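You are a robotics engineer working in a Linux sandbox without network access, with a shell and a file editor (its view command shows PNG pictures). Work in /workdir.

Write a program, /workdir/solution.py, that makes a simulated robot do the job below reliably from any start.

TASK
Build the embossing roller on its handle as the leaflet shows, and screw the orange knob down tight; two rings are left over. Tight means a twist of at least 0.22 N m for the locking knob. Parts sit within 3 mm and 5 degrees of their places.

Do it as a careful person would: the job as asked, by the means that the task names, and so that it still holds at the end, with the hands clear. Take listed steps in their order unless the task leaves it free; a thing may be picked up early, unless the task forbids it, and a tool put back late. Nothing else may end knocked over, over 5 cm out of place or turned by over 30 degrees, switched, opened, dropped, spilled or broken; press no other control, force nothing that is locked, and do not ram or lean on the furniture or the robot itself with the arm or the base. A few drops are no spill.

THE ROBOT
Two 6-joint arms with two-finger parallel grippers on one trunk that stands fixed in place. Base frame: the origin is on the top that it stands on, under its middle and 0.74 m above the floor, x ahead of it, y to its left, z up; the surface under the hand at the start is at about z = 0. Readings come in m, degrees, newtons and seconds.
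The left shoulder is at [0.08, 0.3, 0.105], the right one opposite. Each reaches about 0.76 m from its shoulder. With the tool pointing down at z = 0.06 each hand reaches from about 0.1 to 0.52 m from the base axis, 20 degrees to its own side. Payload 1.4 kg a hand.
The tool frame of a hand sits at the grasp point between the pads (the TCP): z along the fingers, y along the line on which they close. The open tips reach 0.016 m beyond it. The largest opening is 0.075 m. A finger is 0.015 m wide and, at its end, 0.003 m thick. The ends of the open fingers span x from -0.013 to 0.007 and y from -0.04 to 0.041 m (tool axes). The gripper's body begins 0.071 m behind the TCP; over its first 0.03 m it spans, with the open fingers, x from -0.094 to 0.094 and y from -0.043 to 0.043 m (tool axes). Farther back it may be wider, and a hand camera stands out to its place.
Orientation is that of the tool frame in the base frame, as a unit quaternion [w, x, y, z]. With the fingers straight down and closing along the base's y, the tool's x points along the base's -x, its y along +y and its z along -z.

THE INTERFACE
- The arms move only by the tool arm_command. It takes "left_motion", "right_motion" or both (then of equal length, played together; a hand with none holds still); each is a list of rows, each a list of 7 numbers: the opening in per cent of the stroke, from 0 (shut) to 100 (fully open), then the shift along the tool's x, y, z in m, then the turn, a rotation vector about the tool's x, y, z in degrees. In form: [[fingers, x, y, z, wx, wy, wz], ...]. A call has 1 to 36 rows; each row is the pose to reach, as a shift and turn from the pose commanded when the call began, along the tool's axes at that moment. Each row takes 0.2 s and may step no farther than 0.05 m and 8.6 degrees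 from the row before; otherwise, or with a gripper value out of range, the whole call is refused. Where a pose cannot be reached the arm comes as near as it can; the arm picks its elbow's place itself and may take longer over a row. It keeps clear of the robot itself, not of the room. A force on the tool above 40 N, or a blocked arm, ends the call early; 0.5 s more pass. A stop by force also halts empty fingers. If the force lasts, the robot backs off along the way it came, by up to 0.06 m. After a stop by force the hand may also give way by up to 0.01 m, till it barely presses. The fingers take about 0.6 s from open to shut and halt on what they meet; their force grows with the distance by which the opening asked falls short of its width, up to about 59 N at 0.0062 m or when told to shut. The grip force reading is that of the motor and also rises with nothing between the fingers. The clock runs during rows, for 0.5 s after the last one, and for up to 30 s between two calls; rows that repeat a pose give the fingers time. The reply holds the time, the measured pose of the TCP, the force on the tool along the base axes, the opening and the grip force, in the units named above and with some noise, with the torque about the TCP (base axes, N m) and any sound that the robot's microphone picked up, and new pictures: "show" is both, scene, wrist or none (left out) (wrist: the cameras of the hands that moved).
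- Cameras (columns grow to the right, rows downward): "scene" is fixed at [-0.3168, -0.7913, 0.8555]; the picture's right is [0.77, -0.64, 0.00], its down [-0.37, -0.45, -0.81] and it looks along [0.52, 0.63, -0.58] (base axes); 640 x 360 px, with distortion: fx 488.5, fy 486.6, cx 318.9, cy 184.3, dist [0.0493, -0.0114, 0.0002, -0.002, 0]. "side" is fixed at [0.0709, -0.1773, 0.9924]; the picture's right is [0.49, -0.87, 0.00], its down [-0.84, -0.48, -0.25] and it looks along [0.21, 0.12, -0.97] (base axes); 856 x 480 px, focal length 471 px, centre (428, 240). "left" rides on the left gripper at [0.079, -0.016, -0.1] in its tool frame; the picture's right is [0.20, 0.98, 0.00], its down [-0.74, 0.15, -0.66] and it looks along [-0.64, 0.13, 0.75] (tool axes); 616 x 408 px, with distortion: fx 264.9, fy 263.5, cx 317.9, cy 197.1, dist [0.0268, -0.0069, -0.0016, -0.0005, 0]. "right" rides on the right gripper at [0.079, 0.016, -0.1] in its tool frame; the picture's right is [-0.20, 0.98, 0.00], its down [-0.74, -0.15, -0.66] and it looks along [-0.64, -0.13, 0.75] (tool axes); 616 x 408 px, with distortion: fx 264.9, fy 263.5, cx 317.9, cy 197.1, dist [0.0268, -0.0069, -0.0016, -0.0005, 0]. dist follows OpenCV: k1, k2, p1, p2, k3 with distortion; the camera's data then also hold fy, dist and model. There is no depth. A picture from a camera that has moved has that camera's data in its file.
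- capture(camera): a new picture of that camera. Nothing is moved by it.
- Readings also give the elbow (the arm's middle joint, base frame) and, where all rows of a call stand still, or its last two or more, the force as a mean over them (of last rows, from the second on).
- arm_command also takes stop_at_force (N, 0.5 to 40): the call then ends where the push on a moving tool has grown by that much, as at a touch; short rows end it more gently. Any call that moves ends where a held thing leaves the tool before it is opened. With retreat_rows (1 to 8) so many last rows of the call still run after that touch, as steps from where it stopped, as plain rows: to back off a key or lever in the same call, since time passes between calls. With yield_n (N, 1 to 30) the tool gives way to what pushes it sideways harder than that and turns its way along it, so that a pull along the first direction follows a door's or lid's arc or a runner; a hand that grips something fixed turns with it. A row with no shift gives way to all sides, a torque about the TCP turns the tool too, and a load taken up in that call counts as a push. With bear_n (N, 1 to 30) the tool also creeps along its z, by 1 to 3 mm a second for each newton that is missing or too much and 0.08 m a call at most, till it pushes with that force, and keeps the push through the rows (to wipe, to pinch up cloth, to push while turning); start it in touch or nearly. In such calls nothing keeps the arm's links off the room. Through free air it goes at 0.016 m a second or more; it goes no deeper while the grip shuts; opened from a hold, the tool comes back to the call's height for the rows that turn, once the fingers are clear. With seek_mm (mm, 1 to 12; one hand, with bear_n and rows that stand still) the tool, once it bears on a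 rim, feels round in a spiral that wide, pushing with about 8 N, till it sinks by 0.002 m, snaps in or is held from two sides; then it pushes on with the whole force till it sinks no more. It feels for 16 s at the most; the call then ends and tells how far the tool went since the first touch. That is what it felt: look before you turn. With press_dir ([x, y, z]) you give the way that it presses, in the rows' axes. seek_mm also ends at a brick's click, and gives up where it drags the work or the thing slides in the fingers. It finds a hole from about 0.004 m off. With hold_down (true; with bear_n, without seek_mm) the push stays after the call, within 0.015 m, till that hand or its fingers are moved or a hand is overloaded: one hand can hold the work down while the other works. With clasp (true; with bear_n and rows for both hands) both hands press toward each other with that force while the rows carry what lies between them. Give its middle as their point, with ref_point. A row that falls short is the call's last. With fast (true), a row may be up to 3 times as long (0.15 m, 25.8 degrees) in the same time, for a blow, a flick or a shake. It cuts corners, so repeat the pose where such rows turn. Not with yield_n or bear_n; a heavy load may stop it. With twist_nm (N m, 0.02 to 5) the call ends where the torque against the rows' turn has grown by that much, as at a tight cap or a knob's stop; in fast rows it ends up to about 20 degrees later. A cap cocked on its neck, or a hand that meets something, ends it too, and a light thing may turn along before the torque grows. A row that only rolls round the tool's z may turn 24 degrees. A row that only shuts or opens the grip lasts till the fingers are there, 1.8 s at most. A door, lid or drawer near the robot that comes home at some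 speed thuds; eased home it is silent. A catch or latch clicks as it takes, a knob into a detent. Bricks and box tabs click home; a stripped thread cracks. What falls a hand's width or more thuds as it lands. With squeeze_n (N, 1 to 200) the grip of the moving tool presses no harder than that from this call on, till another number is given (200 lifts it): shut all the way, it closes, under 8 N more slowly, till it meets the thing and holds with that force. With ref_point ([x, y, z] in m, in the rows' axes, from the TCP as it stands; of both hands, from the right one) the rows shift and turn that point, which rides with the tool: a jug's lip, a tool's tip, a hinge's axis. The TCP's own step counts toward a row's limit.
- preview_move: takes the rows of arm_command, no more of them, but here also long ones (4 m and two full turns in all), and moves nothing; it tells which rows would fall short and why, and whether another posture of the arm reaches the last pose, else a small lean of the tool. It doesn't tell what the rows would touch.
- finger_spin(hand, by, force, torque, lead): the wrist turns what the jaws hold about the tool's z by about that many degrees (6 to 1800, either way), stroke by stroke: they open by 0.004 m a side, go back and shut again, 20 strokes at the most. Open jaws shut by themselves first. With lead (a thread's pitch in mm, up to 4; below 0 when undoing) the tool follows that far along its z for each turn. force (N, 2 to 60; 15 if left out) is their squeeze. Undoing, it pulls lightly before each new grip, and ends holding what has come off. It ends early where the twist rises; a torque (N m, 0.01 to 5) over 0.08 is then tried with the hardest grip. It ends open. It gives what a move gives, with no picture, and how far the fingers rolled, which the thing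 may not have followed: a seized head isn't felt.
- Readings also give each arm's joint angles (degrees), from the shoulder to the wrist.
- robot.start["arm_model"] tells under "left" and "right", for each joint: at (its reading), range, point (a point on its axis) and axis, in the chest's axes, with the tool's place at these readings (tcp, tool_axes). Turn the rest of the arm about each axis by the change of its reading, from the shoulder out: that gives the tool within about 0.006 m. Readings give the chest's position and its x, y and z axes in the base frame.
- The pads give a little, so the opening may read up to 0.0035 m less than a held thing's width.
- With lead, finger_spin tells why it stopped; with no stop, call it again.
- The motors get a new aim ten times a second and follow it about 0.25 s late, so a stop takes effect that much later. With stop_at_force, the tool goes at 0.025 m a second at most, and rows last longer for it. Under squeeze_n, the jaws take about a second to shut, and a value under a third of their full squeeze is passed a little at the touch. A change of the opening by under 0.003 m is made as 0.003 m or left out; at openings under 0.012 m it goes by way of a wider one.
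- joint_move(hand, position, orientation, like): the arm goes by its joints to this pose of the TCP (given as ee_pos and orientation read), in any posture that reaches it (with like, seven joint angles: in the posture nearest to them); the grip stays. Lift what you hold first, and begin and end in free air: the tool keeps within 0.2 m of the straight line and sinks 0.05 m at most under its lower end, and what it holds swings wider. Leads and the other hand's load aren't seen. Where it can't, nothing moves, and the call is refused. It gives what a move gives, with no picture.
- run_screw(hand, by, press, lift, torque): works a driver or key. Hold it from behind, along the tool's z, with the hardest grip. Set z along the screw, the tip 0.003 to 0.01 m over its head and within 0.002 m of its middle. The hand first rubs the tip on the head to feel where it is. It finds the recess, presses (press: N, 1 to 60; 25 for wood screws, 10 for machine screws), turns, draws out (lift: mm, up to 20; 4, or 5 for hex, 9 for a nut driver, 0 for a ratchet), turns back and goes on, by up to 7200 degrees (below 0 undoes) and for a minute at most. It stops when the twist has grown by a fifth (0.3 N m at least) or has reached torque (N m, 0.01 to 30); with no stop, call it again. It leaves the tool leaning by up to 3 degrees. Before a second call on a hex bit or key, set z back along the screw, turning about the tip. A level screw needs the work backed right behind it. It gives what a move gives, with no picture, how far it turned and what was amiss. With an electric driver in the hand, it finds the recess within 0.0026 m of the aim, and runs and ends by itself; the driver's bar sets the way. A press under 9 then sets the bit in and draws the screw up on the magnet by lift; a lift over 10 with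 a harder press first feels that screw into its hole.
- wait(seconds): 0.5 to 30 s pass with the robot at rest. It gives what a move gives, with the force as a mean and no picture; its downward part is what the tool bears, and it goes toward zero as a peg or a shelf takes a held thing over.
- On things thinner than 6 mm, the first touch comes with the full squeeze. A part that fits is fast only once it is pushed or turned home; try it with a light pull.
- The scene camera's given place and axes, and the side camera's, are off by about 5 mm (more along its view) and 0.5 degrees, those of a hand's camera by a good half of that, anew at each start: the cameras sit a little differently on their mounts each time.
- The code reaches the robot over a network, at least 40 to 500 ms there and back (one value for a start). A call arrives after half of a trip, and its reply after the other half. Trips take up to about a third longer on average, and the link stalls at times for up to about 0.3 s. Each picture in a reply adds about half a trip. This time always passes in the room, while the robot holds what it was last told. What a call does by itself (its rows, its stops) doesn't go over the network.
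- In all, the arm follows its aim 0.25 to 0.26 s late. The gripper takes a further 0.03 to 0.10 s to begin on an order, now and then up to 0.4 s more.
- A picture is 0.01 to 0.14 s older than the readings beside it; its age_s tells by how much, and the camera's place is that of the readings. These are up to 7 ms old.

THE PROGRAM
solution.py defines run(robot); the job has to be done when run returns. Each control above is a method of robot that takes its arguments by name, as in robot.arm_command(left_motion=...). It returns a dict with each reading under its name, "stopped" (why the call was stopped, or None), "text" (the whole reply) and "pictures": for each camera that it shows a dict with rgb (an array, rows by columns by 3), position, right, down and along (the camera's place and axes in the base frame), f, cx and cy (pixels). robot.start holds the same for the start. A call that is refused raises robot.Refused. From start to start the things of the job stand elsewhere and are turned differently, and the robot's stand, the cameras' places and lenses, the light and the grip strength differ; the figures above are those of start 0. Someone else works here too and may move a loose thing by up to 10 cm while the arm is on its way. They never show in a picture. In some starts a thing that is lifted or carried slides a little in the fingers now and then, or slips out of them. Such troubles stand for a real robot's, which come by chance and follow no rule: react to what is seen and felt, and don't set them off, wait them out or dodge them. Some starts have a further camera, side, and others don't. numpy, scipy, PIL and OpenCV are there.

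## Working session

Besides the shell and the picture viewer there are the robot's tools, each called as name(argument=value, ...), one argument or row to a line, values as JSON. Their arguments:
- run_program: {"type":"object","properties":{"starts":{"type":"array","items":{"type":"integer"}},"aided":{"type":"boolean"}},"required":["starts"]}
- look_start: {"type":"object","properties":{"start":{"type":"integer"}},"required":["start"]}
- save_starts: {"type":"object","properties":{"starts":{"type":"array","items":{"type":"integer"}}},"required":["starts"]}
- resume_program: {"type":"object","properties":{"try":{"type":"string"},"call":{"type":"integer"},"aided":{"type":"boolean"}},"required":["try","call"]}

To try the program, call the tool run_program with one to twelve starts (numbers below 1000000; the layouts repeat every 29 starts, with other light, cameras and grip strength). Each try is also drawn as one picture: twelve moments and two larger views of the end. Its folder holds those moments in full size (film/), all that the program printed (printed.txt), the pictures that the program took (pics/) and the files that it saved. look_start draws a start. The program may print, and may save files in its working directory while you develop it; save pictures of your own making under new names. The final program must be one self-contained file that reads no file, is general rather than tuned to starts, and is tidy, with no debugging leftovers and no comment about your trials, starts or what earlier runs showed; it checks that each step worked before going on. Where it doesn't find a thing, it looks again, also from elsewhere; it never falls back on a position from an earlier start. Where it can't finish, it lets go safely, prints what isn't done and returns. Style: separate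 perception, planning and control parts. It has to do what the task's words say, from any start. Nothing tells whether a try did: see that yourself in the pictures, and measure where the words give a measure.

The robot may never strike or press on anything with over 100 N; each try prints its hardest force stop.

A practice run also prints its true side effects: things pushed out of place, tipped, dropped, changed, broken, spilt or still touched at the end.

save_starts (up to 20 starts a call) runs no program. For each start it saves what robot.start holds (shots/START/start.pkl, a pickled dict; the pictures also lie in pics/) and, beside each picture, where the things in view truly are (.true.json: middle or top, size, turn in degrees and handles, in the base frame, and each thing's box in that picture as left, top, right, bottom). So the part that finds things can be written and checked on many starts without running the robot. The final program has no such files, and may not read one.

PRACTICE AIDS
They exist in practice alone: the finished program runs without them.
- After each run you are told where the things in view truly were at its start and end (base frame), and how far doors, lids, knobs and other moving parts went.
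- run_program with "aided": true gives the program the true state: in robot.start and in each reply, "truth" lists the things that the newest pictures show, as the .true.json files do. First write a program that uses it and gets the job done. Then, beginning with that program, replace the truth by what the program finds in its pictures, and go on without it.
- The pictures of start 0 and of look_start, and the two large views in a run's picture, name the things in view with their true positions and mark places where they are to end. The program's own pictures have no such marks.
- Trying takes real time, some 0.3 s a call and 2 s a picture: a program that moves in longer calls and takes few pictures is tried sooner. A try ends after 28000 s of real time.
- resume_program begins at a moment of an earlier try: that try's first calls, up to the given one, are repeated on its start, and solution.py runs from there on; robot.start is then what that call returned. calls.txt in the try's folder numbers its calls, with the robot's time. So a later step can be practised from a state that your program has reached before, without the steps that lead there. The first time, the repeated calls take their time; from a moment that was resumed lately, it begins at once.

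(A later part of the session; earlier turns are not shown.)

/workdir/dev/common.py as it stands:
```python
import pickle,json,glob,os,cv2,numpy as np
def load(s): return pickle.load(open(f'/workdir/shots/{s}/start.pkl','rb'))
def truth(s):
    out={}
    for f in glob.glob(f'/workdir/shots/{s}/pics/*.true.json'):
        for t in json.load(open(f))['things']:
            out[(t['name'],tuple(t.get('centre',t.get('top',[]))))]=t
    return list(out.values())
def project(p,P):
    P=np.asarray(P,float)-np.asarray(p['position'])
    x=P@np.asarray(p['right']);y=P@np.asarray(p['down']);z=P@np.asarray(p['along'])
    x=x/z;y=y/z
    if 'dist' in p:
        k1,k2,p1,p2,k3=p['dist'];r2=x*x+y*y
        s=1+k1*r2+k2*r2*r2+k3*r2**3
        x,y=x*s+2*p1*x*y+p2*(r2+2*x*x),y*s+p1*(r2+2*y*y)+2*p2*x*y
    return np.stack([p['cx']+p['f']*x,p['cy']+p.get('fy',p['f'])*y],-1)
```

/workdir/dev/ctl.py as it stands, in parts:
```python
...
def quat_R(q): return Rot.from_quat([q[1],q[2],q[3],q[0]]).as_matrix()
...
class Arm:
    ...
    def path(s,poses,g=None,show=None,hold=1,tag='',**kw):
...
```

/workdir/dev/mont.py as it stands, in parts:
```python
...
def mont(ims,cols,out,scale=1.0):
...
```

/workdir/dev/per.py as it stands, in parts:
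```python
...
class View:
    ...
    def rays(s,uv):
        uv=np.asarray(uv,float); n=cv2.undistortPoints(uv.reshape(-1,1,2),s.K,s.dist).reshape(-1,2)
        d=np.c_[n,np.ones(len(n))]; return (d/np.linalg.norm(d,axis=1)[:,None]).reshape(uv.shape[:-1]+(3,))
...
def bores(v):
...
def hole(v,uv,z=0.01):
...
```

View /workdir/dev/m.png

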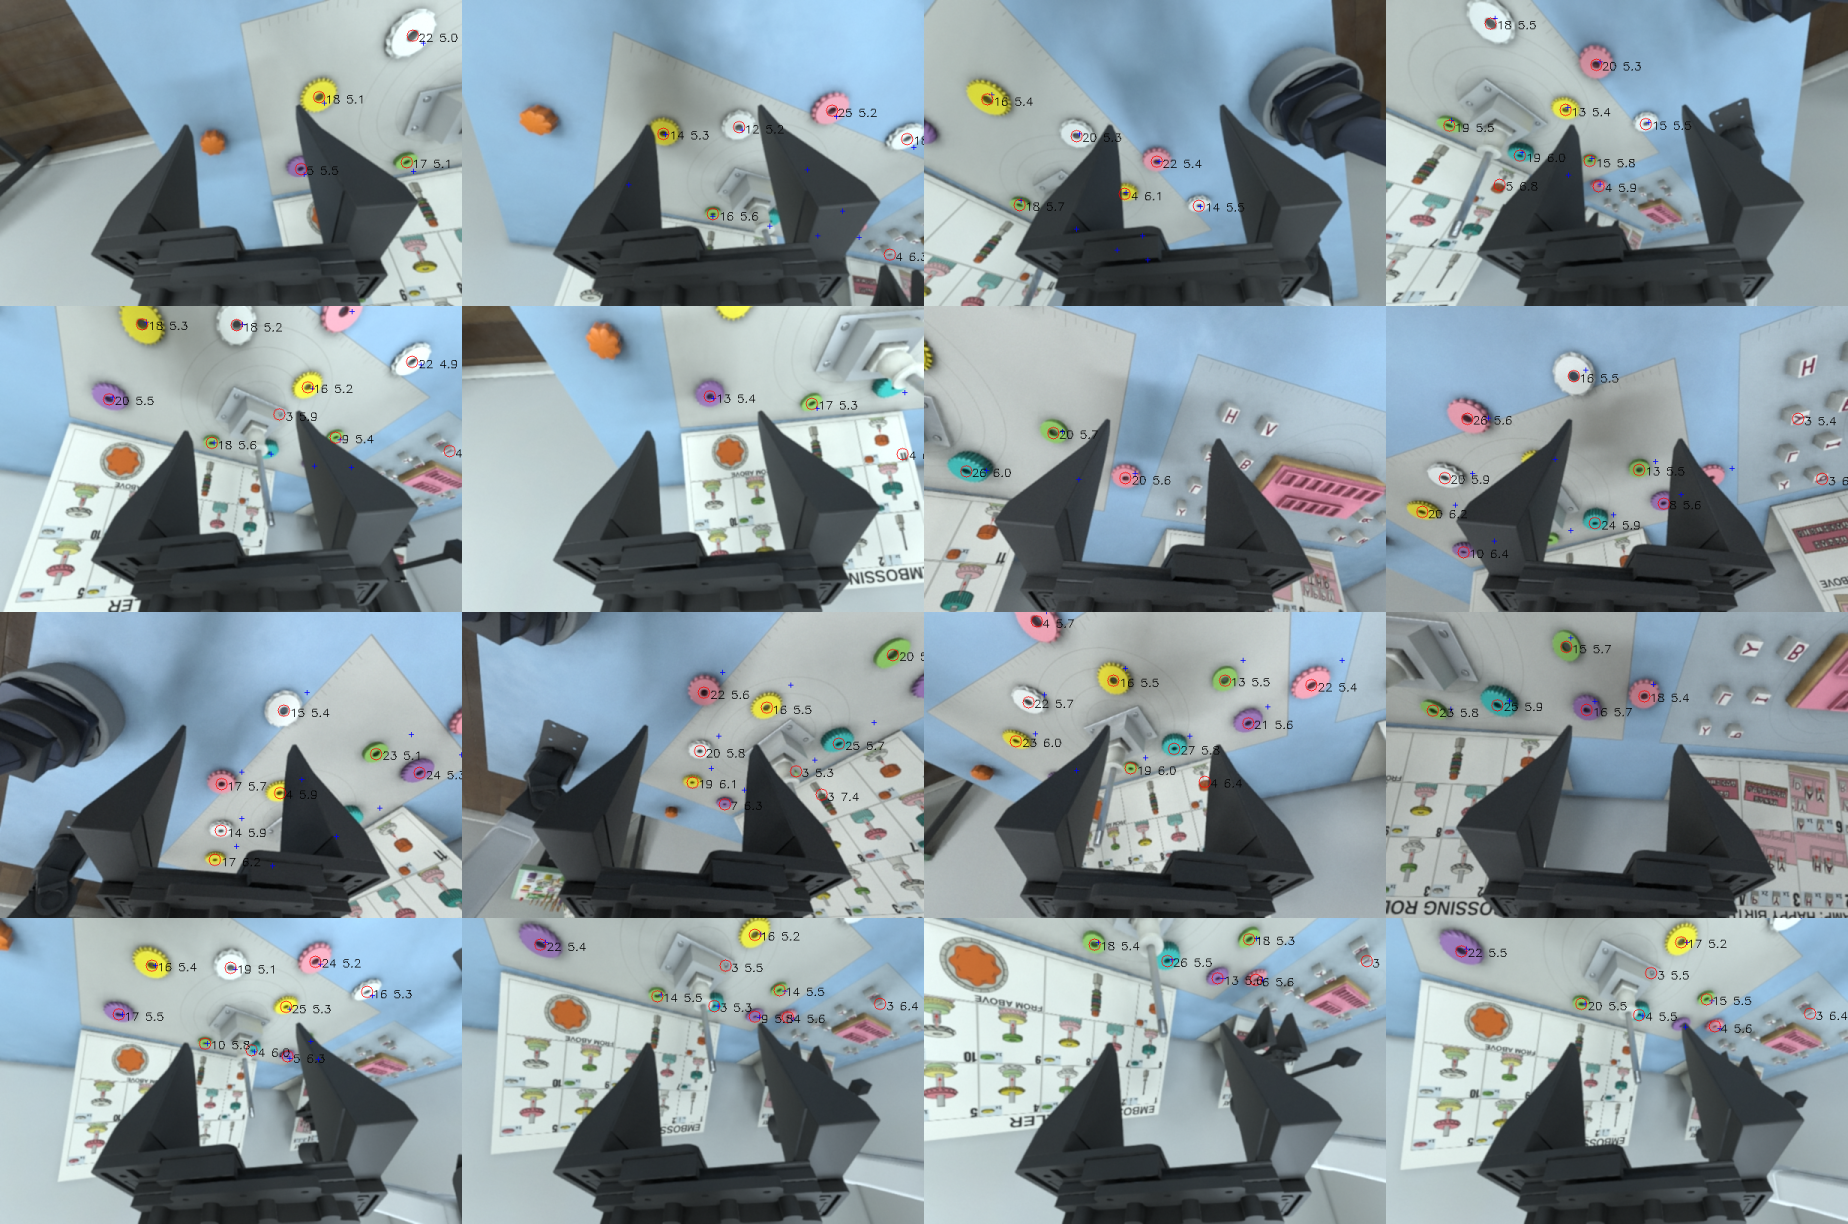

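```bash
cd /workdir; cat > dev/t2.py <<'E'
import sys,time; sys.path.insert(0,'/workdir/dev')
from common import *; from per import *; from ctl import *
from scipy.optimize import least_squares
import colorsys
np.set_printoptions(linewidth=200,suppress=True,precision=2)
D={}
for s in [0,1,3,8]:
    L=pickle.load(open(f'runs/007_start{s}/log.pkl','rb'))
    T=list({(t['name'],tuple(t['centre'])):t for r in L for t in r['truth'] if 'ring' in t['name']}.values())
    TP=np.array([np.r_[t['centre'][:2],t['foot_top_z'][1]] for t in T])
    HU={'zig':None,'spa':90,'sti':52,'pea':350,'flu':175,'rop':280}
    for side in ('right','left'):
        k=Kin(L[0],side); obs=[]
        for r in L[1:]:
            if r['side']!=side: continue
            v=View(r['pictures'][side]); U=[];I=[]
            for uv,sc,col,P in bores(v):
                if sc<9: continue
                h,sa,va=colorsys.rgb_to_hsv(*col); h*=360
                kind='zig' if sa<0.2 else min((n for n in HU if HU[n]),key=lambda n:abs((HU[n]-h+180)%360-180))
                uv,rad=hole(v,uv)
                i=min((i for i in range(len(T)) if T[i]['name'][:3]==kind),key=lambda i:np.linalg.norm(v.project(TP[i])-uv))
                if np.linalg.norm(v.project(TP[i])-uv)<60: U.append(uv);I.append(i)
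            q=np.radians(np.array(r[side+'_joint angles'])[IDX])
            qc,_=k.ik(*r['cmd'],q)
            obs.append(dict(v=v,U=np.array(U),I=np.array(I,int),q=q,qc=qc,tag=r['tag'],r=r))
        D[s,side]=(k,TP,obs)
pickle.dump(D,open('dev/calib_obs.pkl','wb'))
for (s,side),(k,TP,obs) in D.items():
    if s not in (1,3): continue
    print(s,side)
    for o in obs:
        if len(o['U'])<4: continue
        v=o['v']; p,R,_,_=k.fk(o['q'])
        mR=R.T@v.R; mp=R.T@(v.p-p)
        def res(x):
            p2,R2,_,_=k.fk(o['q']+np.radians(x)); C=(TP[o['I']]-(p2+R2@mp))@(R2@mR)
            return (v.pix(C)-o['U']).ravel()
        f=least_squares(res,np.zeros(6)); p2,R2,_,_=k.fk(o['q']+np.radians(f.x))
        print(f"{o['tag']:28s}",len(o['U']),'rms %.2f'%np.sqrt(np.mean(f.fun**2)),'dq',f.x,'dp',(p2-p)*1e3,'dR',rv(R2@R.T),'q',np.degrees(o['q']).round(0))
E
python3 dev/t2.py
```

```text
1 right
(35, 0.2, 0.14, -3)          5 rms 0.17 dq [-1.   -0.28 -0.61  0.36 -1.6  -0.06] dp [0.12 1.34 3.47] dR [ 1.63  0.44 -1.02] q [ 34.  -3. 105.  81.  89.  -0.]
(70, 0.2, 0.14, -3)          5 rms 0.17 dq [-0.3   0.08 -0.47  0.32 -1.41  0.61] dp [-3.07  1.8   1.76] dR [ 0.53  1.27 -0.99] q [ 70.  -3. 105.  82.  90.  -1.]
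(70, 0.3, 0.19, 12)          7 rms 0.17 dq [-0.3  -0.41  0.33  0.02 -1.32  0.33] dp [-2.98 -0.73  0.58] dR [ 0.52  1.26 -0.37] q [70.  6. 83. 80. 89. -0.]
(40, 0.3, 0.19, 12)          7 rms 0.22 dq [-0.61 -0.31 -0.47  0.53 -1.66 -0.1 ] dp [-1.98  0.4   3.58] dR [ 1.39  0.84 -0.18] q [40.  6. 83. 80. 90.  0.]
(50, 0.25, 0.08, 32)         6 rms 0.31 dq [-1.07 -1.05 -0.15  1.05 -1.83 -0.47] dp [-2.16 -2.24  3.57] dR [0.95 0.86 0.32] q [ 50. -24. 136.  35.  90.   0.]
(50, 0.25, 0.08, 32, -30)    4 rms 0.27 dq [-0.68 -1.32  0.31  0.78 -1.55 -0.43] dp [-3.4  -2.72  1.74] dR [0.76 0.95 0.38] q [ 57. -21. 135.  40. 108.  31.]
(45, 0.2, 0.2, 25)           7 rms 0.16 dq [-0.49 -0.47 -0.5   0.4  -1.37 -0.  ] dp [-2.39  0.77  3.67] dR [1.28 0.46 0.09] q [ 45. -26. 109.  72.  91.   1.]
(42, 0.3, 0.24, 30)          4 rms 0.06 dq [-1.43 -0.17 -0.87  0.99 -2.57 -1.09] dp [-1.36 -2.1   4.23] dR [1.34 1.1  0.76] q [42. -8. 88. 71. 91.  0.]
(42, 0.38, 0.25, 35)         4 rms 0.13 dq [ 0.76 -0.55 -0.65  1.18 -0.17  0.98] dp [-7.51  1.43  5.08] dR [0.53 0.44 0.04] q [42.  5. 75. 66. 90.  0.]
(42, 0.3, 0.22, 25)          4 rms 0.05 dq [-1.01 -0.24 -0.66  0.7  -2.1  -0.68] dp [-1.43 -0.99  3.9 ] dR [1.33 0.91 0.52] q [42. -3. 86. 71. 90.  0.]
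1 left
(35, 0.2, 0.14, -3)          7 rms 0.26 dq [-1.6   1.4  -0.87  2.64  1.77  2.93] dp [-0.56 10.65  1.29] dR [3.41 1.5  4.38] q [ 35.  -3. 104.  81.  89.   1.]
(70, 0.2, 0.14, -3)          5 rms 0.13 dq [-2.36  0.17  0.76  2.76  2.08  2.19] dp [ 6.35 17.86 -0.04] dR [ 4.24 -0.74  4.39] q [ 70.  -3. 105.  81.  89.   1.]
(70, 0.3, 0.19, 12)          5 rms 0.09 dq [-1.66 -0.16  1.23  3.    1.7   2.65] dp [ 4.23 19.77 -4.22] dR [4.21 0.32 4.55] q [70.  5. 84. 80. 90.  0.]
(40, 0.3, 0.19, 12)          8 rms 0.24 dq [-1.15  0.91 -0.24  2.86  1.43  2.79] dp [-2.77 12.51 -3.29] dR [2.92 2.11 4.15] q [40.  6. 83. 79. 90. -0.]
(10, 0.3, 0.19, 12)          5 rms 0.26 dq [-0.26  1.76 -1.42  2.85  1.24  3.64] dp [-4.67  3.01 -2.46] dR [1.08 3.   4.06] q [10.  6. 83. 79. 90. -1.]
(20, 0.36, 0.09, 25)         5 rms 0.36 dq [-0.78  1.81 -1.22  3.09  1.16  3.4 ] dp [-5.1   7.65 -6.97] dR [0.94 3.51 4.36] q [ 20.   6. 106.  43.  90.  -0.]
(45, 0.2, 0.2, 25)           8 rms 0.17 dq [-2.48  0.6   0.76  2.06  0.73  1.85] dp [-0.46 13.45 -7.73] dR [2.3  2.47 4.46] q [ 46. -26. 109.  71.  91.   1.]
(42, 0.3, 0.24, 30)          6 rms 0.23 dq [-1.45  0.78  0.43  2.51  0.66  2.35] dp [-2.19 11.86 -9.03] dR [2.08 3.09 3.84] q [42. -8. 88. 71. 90. -0.]
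(42, 0.38, 0.25, 35)         4 rms 0.08 dq [-0.86  1.17 -0.54  3.35  1.1   3.12] dp [-2.74 10.9  -9.3 ] dR [2.07 3.42 4.09] q [42.  6. 74. 67. 90. -1.]
(42, 0.3, 0.22, 25)          7 rms 0.26 dq [-1.33  0.61  0.61  2.3   0.93  2.5 ] dp [-2.3  12.43 -8.45] dR [2.18 2.74 3.99] q [42. -3. 87. 71. 90. -0.]
(0, 0.25, 0.2, 20)           4 rms 0.24 dq [0.4  1.11 0.17 1.56 1.32 4.41] dp [-5.18 -1.31 -6.37] dR [-0.2   2.79  4.2 ] q [  0. -10.  97.  73.  90.  -1.]
3 right
(35, 0.2, 0.14, -3)          4 rms 0.19 dq [ 0.7   0.7  -0.92  1.72  4.03 -2.89] dp [  4.28 -11.03   3.08] dR [-4.02 -0.91  3.87] q [ 35.  -3. 104.  82.  89.   1.]
(70, 0.2, 0.14, -3)          5 rms 0.19 dq [-0.23  0.37 -0.42  1.92  4.63 -3.78] dp [ 14.   -11.51   2.76] dR [-3.35 -3.38  3.88] q [ 70.  -3. 105.  82.  89.   1.]
(70, 0.3, 0.19, 12)          7 rms 0.15 dq [ 0.14  0.35  0.03  1.77  4.48 -3.58] dp [ 11.64 -11.9   -1.2 ] dR [-3.86 -3.95  2.87] q [70.  6. 83. 80. 90.  0.]
(40, 0.3, 0.19, 12)          7 rms 0.13 dq [ 1.14  0.6  -0.53  1.82  4.26 -2.81] dp [ 1.8  -9.94 -0.02] dR [-4.85 -1.58  3.12] q [40.  6. 83. 80. 90.  0.]
(50, 0.25, 0.08, 32)         4 rms 0.08 dq [-0.29  1.23 -0.03  0.84  3.58 -3.89] dp [  8.67 -12.45  -5.69] dR [-4.95 -2.48  1.11] q [ 50. -24. 136.  35.  90.   1.]
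(50, 0.25, 0.08, 32, -30)    5 rms 0.20 dq [ 0.31  0.82  0.33  0.55  3.55 -4.2 ] dp [  5.91 -11.96  -3.57] dR [-5.27 -2.44  2.33] q [ 57. -22. 135.  40. 108.  32.]
(45, 0.2, 0.2, 25)           6 rms 0.14 dq [ 0.5   0.31  0.48  0.25  4.39 -2.85] dp [  7.99 -10.62  -2.95] dR [-4.46 -2.88  1.25] q [ 46. -26. 109.  72.  91.   1.]
(42, 0.3, 0.24, 30)          5 rms 0.09 dq [ 1.61  0.04  0.79  1.1   4.67 -2.54] dp [ 0.46 -9.6  -5.08] dR [-5.27 -2.17  1.67] q [43. -7. 87. 71. 90.  0.]
(42, 0.38, 0.25, 35)         5 rms 0.11 dq [ 1.58  0.24  0.67  1.19  4.66 -2.62] dp [-0.49 -7.79 -6.52] dR [-5.41 -2.03  1.27] q [42.  6. 74. 67. 90.  0.]
(42, 0.3, 0.22, 25)          6 rms 0.08 dq [ 1.39  0.44 -0.1   1.38  4.58 -2.61] dp [ 2.06 -8.95 -2.37] dR [-5.08 -2.25  1.82] q [42. -4. 87. 71. 90.  0.]
3 left
(35, 0.2, 0.14, -3)          7 rms 0.13 dq [ 0.05  0.73 -1.4   0.99 -0.31 -4.6 ] dp [3.07 0.84 3.39] dR [-0.27  0.49 -4.63] q [ 35.  -3. 104.  81.  89.   0.]
(70, 0.2, 0.14, -3)          6 rms 0.09 dq [ 0.09  1.25 -1.29  0.75  0.18 -4.51] dp [ 4.47 -1.47  1.13] dR [ 0.63  0.23 -4.6 ] q [ 70.  -4. 104.  81.  90.   0.]
(70, 0.3, 0.19, 12)          6 rms 0.17 dq [ 0.06  0.9  -1.03  1.15  0.24 -4.98] dp [3.88 1.68 0.08] dR [ 1.33 -0.77 -4.9 ] q [70.  6. 83. 80. 90.  1.]
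(40, 0.3, 0.19, 12)          7 rms 0.17 dq [ 0.36  1.03 -1.83  1.58 -0.08 -4.86] dp [1.52 0.86 2.84] dR [ 1.14  0.04 -5.15] q [40.  6. 83. 80. 90.  0.]
(10, 0.3, 0.19, 12)          5 rms 0.20 dq [ 0.67  0.55 -1.94  1.94  0.02 -4.33] dp [-1.26  0.16  5.65] dR [ 0.92  0.42 -4.92] q [10.  6. 83. 80. 90.  0.]
(50, 0.25, 0.08, 32)         6 rms 0.17 dq [-0.03  0.35 -0.74  1.19  0.09 -5.3 ] dp [2.58 3.89 1.1 ] dR [ 2.52 -1.74 -4.36] q [ 50. -24. 136.  34.  90.   1.]
(50, 0.25, 0.08, 32, -30)    6 rms 0.11 dq [-0.25  0.15 -0.56  1.17 -0.67 -6.21] dp [0.03 5.63 0.87] dR [ 3.3  -0.27 -5.35] q [ 56. -22. 135.  39. 108.  31.]
(45, 0.2, 0.2, 25)           10 rms 0.14 dq [ 1.26  0.6  -0.96  0.34  0.97 -3.69] dp [ 2.25 -0.74  2.82] dR [ 1.76 -1.7  -4.18] q [ 45. -25. 109.  71.  91.   1.]
(42, 0.3, 0.24, 30)          6 rms 0.24 dq [ 0.67  0.76 -1.46  1.56  0.25 -4.91] dp [-0.13  1.55  2.21] dR [ 2.49 -1.06 -4.89] q [43. -7. 88. 71. 91.  1.]
(42, 0.3, 0.22, 25)          6 rms 0.25 dq [ 0.45  0.84 -1.65  1.44  0.06 -5.05] dp [1.21 1.09 2.86] dR [ 2.11 -1.03 -4.97] q [42. -3. 86. 71. 90.  0.]
(0, 0.25, 0.2, 20)           5 rms 0.19 dq [ 0.68  0.33 -1.73  1.85 -0.13 -4.42] dp [-2.23  0.03  5.81] dR [ 1.44  0.5  -4.86] q [  1. -10.  96.  73.  91.   0.]
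```

```bash
cd /workdir; cat > dev/t3.py <<'E'
import sys,time; sys.path.insert(0,'/workdir/dev')
from common import *; from per import *; from ctl import *
from scipy.optimize import least_squares
np.set_printoptions(linewidth=220,suppress=True,precision=2)
D=pickle.load(open('dev/calib_obs.pkl','rb'))
MOUNT={}
def grav(k,q):
    p,R,P,A=k.fk(q)
    C=[(P[1]+P[2])/2,(P[2]+P[3])/2,P[4],p-0.12*R[:,2]]; M=[1.4,1.0,0.8,0.8]; J=[1,2,3,5]
    return np.array([sum(m*np.cross(c-P[i],[0,0,-9.81])@A[i] for c,m,j in zip(C,M,J) if j>=i) for i in range(6)])
for (s,side),(k,TP,obs) in D.items():
    obs=[o for o in obs if len(o['U'])]
    for o in obs:
        p,R,_,_=k.fk(o['q']); v=o['v']; o['m']=(R.T@v.R,R.T@(v.p-p))
    mR=Rot.from_matrix([o['m'][0] for o in obs]).mean().as_matrix(); mp=np.mean([o['m'][1] for o in obs],0)
    for o in obs:
        v=o['v'];R=v.R@mR.T; o['q'],_=k.ik(v.p-R@mp,R,o['q']); o['g']=grav(k,o['q']); o['b']=np.tanh(np.degrees(o['qc']-o['q'])/0.25)
    qm=np.mean([o['q'] for o in obs],0)
    for name,terms in [('A',''),('g','g'),('b','b'),('s','s'),('gb','gb'),('gbs','gbs')]:
        def res(x,pr=True):
            out=[];T=TP+np.c_[x[30:].reshape(-1,2),np.zeros(len(TP))]*1e-3
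            for o in obs:
                dq=x[:6]+('g' in terms)*x[12:18]*o['g']+('b' in terms)*x[18:24]*o['b']+('s' in terms)*x[24:30]*(o['q']-qm)
                p2,R2,_,_=k.fk(o['q']+np.radians(dq)); C=(T[o['I']]-(p2+R2@(mp+x[6:9]*1e-3)))@(R2@vr(x[9:12])@mR)
                out.append((o['v'].pix(C)-o['U']).ravel())
            if pr: out+=[x[:6]/3*0.2,x[6:9]/3*.2,x[9:12]/0.3*.2,x[12:30]*0.2,x[30:]/0.3*0.2]
            return np.concatenate(out)
        f=least_squares(res,np.zeros(30+2*len(TP))); x=f.x
        if name in('A','gb','gbs') or s==0: print(s,side[0],f'{name:4s}','rms %.2f'%np.sqrt(np.mean(res(x,False)**2)),'dq',x[:6],'mount',x[6:12],*[(t,x[12+6*i:18+6*i]) for i,t in enumerate('gbs') if t in terms])
print(mp,mR,obs[4]['g'])
E
python3 dev/t3.py | sed 's/array//g; s/  */ /g'
```

```text
0 r A rms 1.04 dq [-0.15 1.41 -1.45 -1.4 -1.39 -0.72] mount [ 5.41 1.8 -0.3 0.26 -0.96 -0.03]
0 r g rms 0.86 dq [-0.17 -0.93 3.42 -3. -1.98 -0.69] mount [ 1.92 1.46 -2.39 0.89 -0.57 -0.03] ('g', ([ 0. , 0.15, -0.46, 0.47, -2.14, -1.73]))
0 r b rms 0.64 dq [-0.08 0.86 -0.81 -1.67 -2.07 -0.7 ] mount [ 2.77 0.37 -1.33 0.92 -0.67 -0.01] ('b', ([-0.01, 0.14, 0.11, -0.23, -0.04, -0. ]))
0 r s rms 0.79 dq [-0.31 -1.63 1.37 -2.15 -1.73 -0.66] mount [-1.25 2.43 -0.55 0.68 -0.17 -0.06] ('s', ([ 0.63, 1.32, -0.36, -0.88, -0.55, -1.47]))
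0 r gb rms 0.58 dq [-0.06 -0.46 3.29 -2.75 -2.37 -0.66] mount [ 1.84 0.12 -1.96 1.26 -0.59 -0. ] ('g', ([ 0. , 0.08, -0.5 , 0.53, -0.89, -1.42])) ('b', ([-0.02, 0.1 , 0.09, -0.2 , -0.04, -0.02]))
0 r gbs rms 0.48 dq [-0.15 -1.1 0.68 -2.01 -1.74 -0.62] mount [-2.8 1.69 -1.65 0.74 -0.75 -0.05] ('g', ([-0. , -0.09, 0.2 , -0.21, 1.78, -1.54])) ('b', ([-0.02, 0.1 , 0.03, -0.17, -0.05, 0.02])) ('s', ([ 0.61, 1.34, -0.51, -0.64, -1.49, -1.21]))
0 l A rms 1.78 dq [-0.92 1.57 -0.43 -0.79 -1.42 -2.35] mount [ 5.02 -2.11 -2.5 0.69 -1.93 0.05]
0 l g rms 1.30 dq [-1. -2.8 -1.49 -2.27 -1.46 -2.26] mount [-5.49 -2.28 -5.14 0.69 0.06 0.09] ('g', ([ 0. , 0.33, 0.75, -0.39, -5.57, -1.08]))
0 l b rms 1.06 dq [-0.52 0.41 0.79 -1.25 -1.96 -2.04] mount [ 0.52 -0.74 -2.91 -0.24 -1.32 0.03] ('b', ([-0.14, 0.28, 0.15, -0.36, -0.13, -0.04]))
0 l s rms 1.19 dq [-0.98 -2.11 0.87 -1.9 -2.17 -2.17] mount [ 1.41 -1.37 1.22 -0.05 1.83 0.05] ('s', ([ 0.29, 2.69, -0.22, -2.42, 1.41, -1.28]))
0 l gb rms 0.93 dq [-0.57 -1.41 -0.77 -1.96 -1.48 -1.99] mount [-3.74 -1.39 -5.03 0.29 -0.36 0.06] ('g', ([ 0. , 0.16, 0.52, -0.37, -1.52, -0.46])) ('b', ([-0.14, 0.22, 0.08, -0.25, -0.14, -0.05]))
0 l gbs rms 0.85 dq [-0.49 0.39 -2.72 -0.97 -1.68 -1.88] mount [-1.51 -0.86 -0.66 0.07 0.59 0.04] ('g', ([-0. , -0.33, 0.68, -1.14, 0.47, -0.25])) ('b', ([-0.12, 0.22, 0.04, -0.15, -0.14, -0.02])) ('s', ([ 0.12, 3.13, -0.96, -2.61, 0.03, -0.71]))
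1 r A rms 0.79 dq [-0.88 1.39 -0.95 0.59 -2.48 -0.03] mount [ 1.63 -2.56 -4.36 0.18 -0.97 0.06]
1 r gb rms 0.52 dq [-1.02 -0.62 -1.39 -0.14 -2.61 -0.1 ] mount [-2.18 -0.86 -4.21 0.47 -0.24 0.01] ('g', ([ 0. , 0.15, 0.32, -0.01, -3.16, -0.94])) ('b', ([-0.14, -0.09, -0.07, -0.04, -0.02, 0.05]))
1 r gbs rms 0.44 dq [-0.99 0.2 -3.17 0.45 -2.49 -0.06] mount [-4.08 -1.17 -1.73 0.32 0.13 0.01] ('g', ([-0. , -0.24, 0.68, -0.4 , 0.35, -0.31])) ('b', ([-0.14, -0.03, -0.04, -0.03, -0.04, 0.09])) ('s', ([ 0.18, 2.7 , -0.51, -1.07, -1.4 , -1.33]))
1 l A rms 1.10 dq [-1.17 1.13 0.06 2.98 0.68 4.41] mount [ 3.41 1.69 -6.73 -0.11 -0.17 -0.09]
1 l gb rms 0.73 dq [ -0.73 1.97 -11.88 4.62 0.18 4.87] mount [ 1.29 1.32 -3.17 -1.22 1.21 -0.08] ('g', ([ 0. , -0.08, 1.79, -1.16, 5.36, -0.18])) ('b', ([-0.22, -0.03, -0.02, -0.14, -0.19, -0.23]))
1 l gbs rms 0.67 dq [ -0.61 1.87 -11.16 4.4 0.63 4.83] mount [-2.54 2.23 -2.03 -0.48 0.55 -0.09] ('g', ([-0. , 0.03, 1.75, -1.03, 3.85, -0.25])) ('b', ([-0.18, -0.03, -0.02, -0.13, -0.18, -0.14])) ('s', ([-1.09, -1.4 , -0.45, 0.01, -2.16, -0.11]))
3 r A rms 1.63 dq [ 0.8 2.22 -2.22 3.13 3.8 -2.53] mount [15.77 -1.35 0.22 0.19 -2.16 0.05]
3 r gb rms 0.97 dq [ 1. 2.57 -9.09 3.41 2.22 -2.65] mount [ 7.93 -4.25 -1.88 1.79 -0.02 0.09] ('g', ([-0. , -0.14, 1.16, -0.55, -0.77, 0.16])) ('b', ([-0.2 , 0.37, 0.29, -0.35, -0.14, -0.35]))
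3 r gbs rms 0.86 dq [ 1.34 2.8 -12.72 1.37 2.21 -2.47] mount [ 3.84 -5.86 -7. 1.74 0.37 0.11] ('g', ([ 0. , -0.16, 2.11, -0.39, 2.41, 0.45])) ('b', ([-0.18, 0.35, 0.32, -0.42, -0.21, -0.02])) ('s', ([-1.02, 0.19, -0.12, 2.1 , -0.05, -2.43]))
3 l A rms 1.37 dq [-0.26 1.46 -0.94 0.75 -1.35 -5.17] mount [ 5.89 2.3 -6.35 -0.59 -0.93 -0.01]
3 l gb rms 0.82 dq [-0.06 0.17 -5.49 0.56 -1.47 -5.62] mount [-1.49 2.96 -8.29 -0.79 0.9 -0. ] ('g', ([-0. , 0.03, 0.97, -0.69, 0.37, 0.55])) ('b', ([-0.15, 0.17, 0.1 , -0.23, -0.07, -0.7 ]))
3 l gbs rms 0.76 dq [ 0.03 3.95 -10.64 1.69 -1.37 -5.36] mount [-5.15 3.79 -4.87 -0.64 -0.19 -0.01] ('g', ([ 0. , -0.73, 1.91, -1.14, 3.81, 1.54])) ('b', ([-0.13, 0.14, 0.1 , -0.25, -0.12, -0.33])) ('s', ([-0.55, 5.53, -0.67, -0.25, -3.03, -1.18]))
8 r A rms 0.77 dq [-0.06 0.94 -0.37 1.48 1.27 -1.93] mount [ 0.32 -0.84 -2.27 -0.16 -0.91 -0. ]
8 r gb rms 0.50 dq [ 0.03 1.39 -6.25 1.8 0.95 -1.83] mount [-2. 0.17 -2.22 0.42 0.36 -0.03] ('g', ([-0. , -0.06, 0.93, -0.6 , 4.68, -0.53])) ('b', ([-0.19, 0.03, -0.02, -0.1 , -0.11, -0.1 ]))
8 r gbs rms 0.46 dq [ 0.21 2.1 -6.89 1.92 1.11 -1.77] mount [-3.94 -1.05 -2.05 0.15 -0.31 -0.01] ('g', ([ 0. , -0.07, 1.05, -0.71, 2.86, -0.28])) ('b', ([-0.15, 0.02, -0.02, -0.11, -0.12, 0.03])) ('s', ([-0.69, -0.49, -0.3 , 0.14, -0.77, 0.14]))
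8 l A rms 0.74 dq [-0.21 1.28 -0.7 1.24 1.01 -0.19] mount [ 0.99 0.72 -3.62 0.05 -0.3 -0.02]
8 l gb rms 0.42 dq [-0.17 1.1 -3.94 1.48 0.87 -0.15] mount [-1.69 -0.55 -2.1 -0.4 0.51 0.02] ('g', ([-0. , -0.06, 0.55, -0.15, 0.28, -0.17])) ('b', ([-0.18, 0.06, 0.05, -0.11, -0.07, -0.18]))
8 l gbs rms 0.40 dq [-0.03 1.79 -4.97 1.56 0.85 -0.05] mount [-2.66 0.22 -1.32 -0.37 0.43 0. ] ('g', ([ 0. , -0.12, 0.7 , -0.24, -0.1 , 0.25])) ('b', ([-0.17, 0.04, 0.04, -0.11, -0.08, -0.05])) ('s', ([-0.48, 0.17, -0.24, -0.14, -0.46, -0.73]))
[ 0.08 -0.02 -0.1 ] [[ 0.2 -0.74 -0.64]
 [ 0.98 0.15 0.13]
 [-0. -0.66 0.75]] [ 0. 6.15 5.28 0.27 0. -0. ]
```

```bash
cd /workdir; python3 - <<'E'
import sys; sys.path.insert(0,'/workdir/dev')
from common import *; from ctl import *
np.set_printoptions(linewidth=220,suppress=True,precision=2)
k=Kin(load(0),'right')
L=pickle.load(open('runs/006_start0/log.pkl','rb'))
q0,_=k.ik(*L[1]['cmd'])
for r in L[1:]:
    q=np.array(r['right_joint angles'])[IDX]; qc,_=k.ik(*r['cmd'],q0)
    print('%.1f'%np.degrees(qc-q0)[0],q-np.degrees(q0),'err',q-np.degrees(qc),np.array(r['right_ee_pos'])*1e3,r['right_ft_force'],r['right_moment'])
print(L[3]['text'])
E
```

```text
0.0 [-0.22 -0.89  1.64  0.46 -0.6   0.39] err [-0.22 -0.89  1.64  0.46 -0.6   0.39] [ 412.8 -152.5  215.8] [-2.2, -0.1, -1.5] [0.03, 0.04, -0.01]
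0.5 [ 0.08 -0.39  1.54  0.46 -0.3   0.39] err [-0.42 -0.89  1.04 -0.04 -0.8  -0.11] [ 413.1 -150.6  212.9] [-1.9, -1.2, -2.6] [-0.01, 0.06, 0.02]
1.0 [0.78 0.51 1.34 0.56 0.1  0.39] err [-0.22 -0.49  0.34 -0.44 -0.9  -0.61] [ 413.6 -147.2  208.6] [-1.8, -1.3, -2.3] [0.06, 0.0, 0.06]
1.5 [1.18 1.01 1.34 0.56 0.5  0.69] err [-0.32 -0.49 -0.16 -0.94 -1.   -0.81] [ 413.5 -145.   205.5] [-1.3, -0.8, -1.0] [-0.01, -0.03, 0.02]
2.0 [1.58 1.51 1.34 1.06 1.   1.39] err [-0.42 -0.49 -0.67 -0.94 -1.   -0.61] [ 412.2 -143.8  201.5] [-1.0, -1.4, 0.0] [0.06, -0.02, 0.03]
2.2 [1.88 1.51 1.34 1.16 1.4  1.69] err [-0.32 -0.69 -0.87 -1.04 -0.8  -0.51] [ 411.  -143.1  201.1] [0.4, -0.1, 1.8] [0.02, -0.05, 0.02]
2.4 [1.88 1.71 1.64 1.56 1.5  1.79] err [-0.52 -0.69 -0.77 -0.84 -0.9  -0.61] [ 409.1 -144.1  197.9] [-0.3, -0.9, -0.4] [0.01, 0.01, 0.05]
2.6 [2.08 2.01 1.74 1.96 1.7  1.99] err [-0.52 -0.59 -0.87 -0.64 -0.9  -0.61] [ 407.3 -143.8  195.1] [0.5, 0.3, 1.1] [0.04, 0.0, 0.03]
2.8 [2.38 2.01 2.34 1.96 2.1  2.29] err [-0.42 -0.78 -0.47 -0.84 -0.7  -0.51] [ 405.3 -143.2  191.7] [0.0, 0.0, 1.4] [0.02, -0.03, 0.02]
2.4 [2.28 2.01 2.34 1.96 2.   2.29] err [-0.12 -0.39 -0.07 -0.44 -0.4  -0.11] [ 405.5 -144.1  191.6] [-0.3, -0.2, -0.4] [0.04, -0.04, 0.0]
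2.0 [2.18 2.01 2.34 1.96 2.   2.29] err [ 0.18  0.01  0.33 -0.04 -0.    0.29] [ 405.9 -144.9  191.7] [-2.0, -1.0, -2.0] [0.01, 0.01, 0.01]
1.6 [1.88 1.91 2.34 1.96 1.9  2.09] err [0.28 0.31 0.74 0.36 0.3  0.49] [ 406.7 -146.4  191.9] [-0.2, 0.6, -0.8] [0.01, 0.01, -0.03]
1.2 [1.58 1.91 2.34 1.86 1.8  1.69] err [0.38 0.71 1.14 0.66 0.6  0.49] [ 407.6 -148.4  192. ] [-1.4, -0.4, -1.2] [-0.03, 0.03, -0.04]
0.8 [1.18 1.91 1.84 1.86 1.4  1.39] err [0.38 1.11 1.04 1.06 0.6  0.59] [ 409.8 -149.4  195. ] [0.2, 0.0, -1.8] [-0.02, 0.08, -0.04]
0.4 [0.98 1.81 0.94 1.66 1.2  1.19] err [0.58 1.41 0.54 1.26 0.8  0.79] [ 413.  -148.7  200.3] [0.8, 1.4, -2.2] [-0.04, 0.05, -0.02]
0.0 [0.38 1.01 1.04 1.16 0.8  0.79] err [0.38 1.01 1.04 1.16 0.8  0.79] [ 415.  -151.3  206.3] [-0.4, 0.8, -1.5] [-0.04, 0.05, -0.05]
-0.2 [0.28 0.91 0.94 0.76 0.4  0.29] err [0.48 1.11 1.14 0.96 0.6  0.49] [ 416.4 -150.6  207.5] [0.4, 1.1, -0.8] [-0.05, 0.08, -0.03]
-0.4 [0.08 0.81 0.54 0.46 0.2  0.19] err [0.48 1.21 0.94 0.86 0.6  0.59] [ 418.2 -150.5  210.9] [0.7, 1.0, -0.2] [-0.05, 0.02, -0.01]
-0.6 [-0.12  0.61  0.34  0.36  0.1  -0.11] err [0.48 1.21 0.94 0.96 0.7  0.49] [ 419.2 -151.2  214. ] [-0.7, 0.3, -0.9] [-0.03, 0.04, -0.05]
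-0.6 [-0.32  0.61  0.34  0.36 -0.2  -0.11] err [0.28 1.21 0.94 0.96 0.4  0.49] [ 419.7 -152.2  214. ] [0.3, 1.4, -1.4] [-0.03, 0.03, -0.02]
-2.0 [-1.62 -0.79 -1.16 -0.54 -1.1  -1.21] err [0.38 1.21 0.83 1.46 0.9  0.79] [ 426.6 -157.1  232.7] [0.4, -0.5, -1.4] [0.03, 0.06, -0.03]
0.0 [-0.32 -0.79 -0.86 -0.64 -0.7  -0.81] err [-0.32 -0.79 -0.86 -0.64 -0.7  -0.81] [ 422.8 -149.2  230.9] [0.3, 0.8, 1.1] [-0.02, -0.01, 0.02]
2.0 [1.78 1.71 0.94 0.56 0.8  1.19] err [-0.22 -0.29 -1.07 -1.44 -1.2  -0.81] [ 414.4 -140.8  203.4] [0.9, -0.3, 0.2] [0.0, -0.03, 0.04]
0.0 [0.08 1.01 0.74 0.26 0.2  0.09] err [0.08 1.01 0.74 0.26 0.2  0.09] [ 419.1 -150.   209.3] [1.1, 1.4, -0.1] [0.01, 0.0, 0.0]
2.0 [1.48 1.01 1.64 0.76 0.8  0.89] err [-0.52 -0.99 -0.37 -1.24 -1.2  -1.11] [ 412.1 -144.5  203.3] [0.3, 0.6, 1.0] [0.01, -0.02, 0.05]
time: 5.9
left_ee_pos: [0.3973, 0.2935, 0.1171]
left_orientation: [-0.003, -0.002, 1.0, -0.007]
left_ft_force: [0.9, -0.6, -0.3]
left_moment: [0.0, -0.01, 0.01]
left_gripper_width: 0.0751
left_grasp_force: 0.2
left_joint angles: [0.6, 24.8, 0.0, 76.1, 79.4, 89.2, 0.8]
left_elbow: [0.1911, 0.2991, 0.3452]
right_ee_pos: [0.4136, -0.1472, 0.2086]
right_orientation: [0.25, -0.192, 0.947, 0.052]
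right_ft_force: [-1.8, -1.3, -2.3]
right_moment: [0.06, 0.0, 0.06]
right_gripper_width: 0.0751
right_grasp_force: 0.1
right_joint angles: [23.4, 9.5, 0.0, 77.3, 63.6, 90.1, 0.4]
right_elbow: [0.1181, -0.2751, 0.3652]
right joints allow a turn about the tool's z of: [120.0, -120.0]
chest position: [-0.0001, 0.0, 0.105]
chest axes: [[1.0, 0.0, 0.0], [0.0, 1.0, 0.0], [0.0, 0.0, 1.0]]
```

```bash
cd /workdir; cat > dev/t4.py <<'E'
import sys,time; sys.path.insert(0,'/workdir/dev')
from common import *; from per import *; from ctl import *; from mont import mont
np.set_printoptions(linewidth=220,suppress=True,precision=1)
ims=[]
for s in [0,3]:
    L=pickle.load(open(f'runs/007_start{s}/log.pkl','rb'))
    for side in ('right','left'):
        A=np.array([r['pictures'][side]['rgb'] for r in L[1:] if r['side']==side]).astype(np.float32)
        m=np.percentile(A.max(-1),70,axis=0)
        ims.append(cv2.cvtColor(m[130:260,210:430].astype(np.uint8),cv2.COLOR_GRAY2BGR))
mont(ims,2,'dev/m.png',4)
def tips(v,side):
    g=cv2.GaussianBlur(v.img.max(-1),(0,0),0.7); out=[]
    dark=(g<95).astype(np.uint8)
    n,lab=cv2.connectedComponents(cv2.morphologyEx(dark,cv2.MORPH_OPEN,np.ones((3,3))))
    m=lab==lab[370,320]
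    for a,b in ((215,290),(360,430)):
        ys,xs=np.nonzero(m[100:230,a:b]); t=ys.min(); out.append([xs[ys<t+3].mean()+a,t+100])
    return np.array(out)
for side in ('right','left'):
    P=[]
    for s in range(40):
        d=load(s); v=View(d['pictures'][side]); t=tips(v,side)
        R=quat_R(d[side+'_orientation']); p=np.array(d[side+'_ee_pos'])
        r=v.rays(t)@v.R.T@R; c=R.T@(v.p-p)
        A=np.c_[-r[0],r[1]]; lam=np.linalg.lstsq(A,[0,0.077,0],rcond=None)[0]
        P.append(np.r_[(c+(r[0]*lam[0]+r[1]*lam[1])/2)*1e3,t.ravel(),np.linalg.norm(A@lam-[0,0.077,0])*1e3])
    P=np.array(P); print(side,np.median(P,0),P.mean(0),P.std(0))
    Rm=np.array([quat_R(load(s)[side+'_orientation']).T@View(load(s)['pictures'][side]).R for s in range(40)])
    pm=np.array([quat_R(load(s)[side+'_orientation']).T@(load(s)['pictures'][side]['position']-load(s)[side+'_ee_pos']) for s in range(40)])
    print(np.round(Rot.from_matrix(Rm).mean().as_matrix(),5).tolist(),np.round(pm.mean(0),5).tolist(),pm.std(0)*1e3,np.std([rv(Rm[0].T@x) for x in Rm],0))
print({(load(s)['pictures']['left']['f'],load(s)['pictures']['left']['cx'],tuple(load(s)['pictures']['left']['dist'])) for s in range(40)})
E
python3 dev/t4.py
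```

```text
right [  8.4   1.1  13.8 243.7 170.  395.6 143.5   0.2] [  8.3   1.2  12.6 243.9 171.  396.1 143.7   0.4] [3.8 2.2 3.5 3.7 4.2 5.8 5.7 0.7]
[[-0.20282, -0.73861, -0.6429], [0.97922, -0.15313, -0.13298], [-0.00023, -0.65651, 0.75432]] [0.07864, 0.01622, -0.09964] [0.2 0.2 0.2] [0.1 0.1 0.1]
left [  7.4  -0.7  13.3 241.2 146.  391.7 173.    0.3] [  7.5  -1.1  12.5 239.7 144.7 391.2 172.7   0.9] [4.7 2.6 4.2 7.3 8.1 3.8 3.3 2.1]
[[0.20243, -0.73828, -0.6434], [0.9793, 0.15283, 0.13275], [0.00032, -0.65695, 0.75393]] [0.07869, -0.01613, -0.09968] [0.4 0.3 0.3] [0.1 0.1 0.1]
{(264.9, 317.9, (np.float64(0.0268), np.float64(-0.0069), np.float64(-0.0016), np.float64(-0.0005), np.float64(0.0)))}
```

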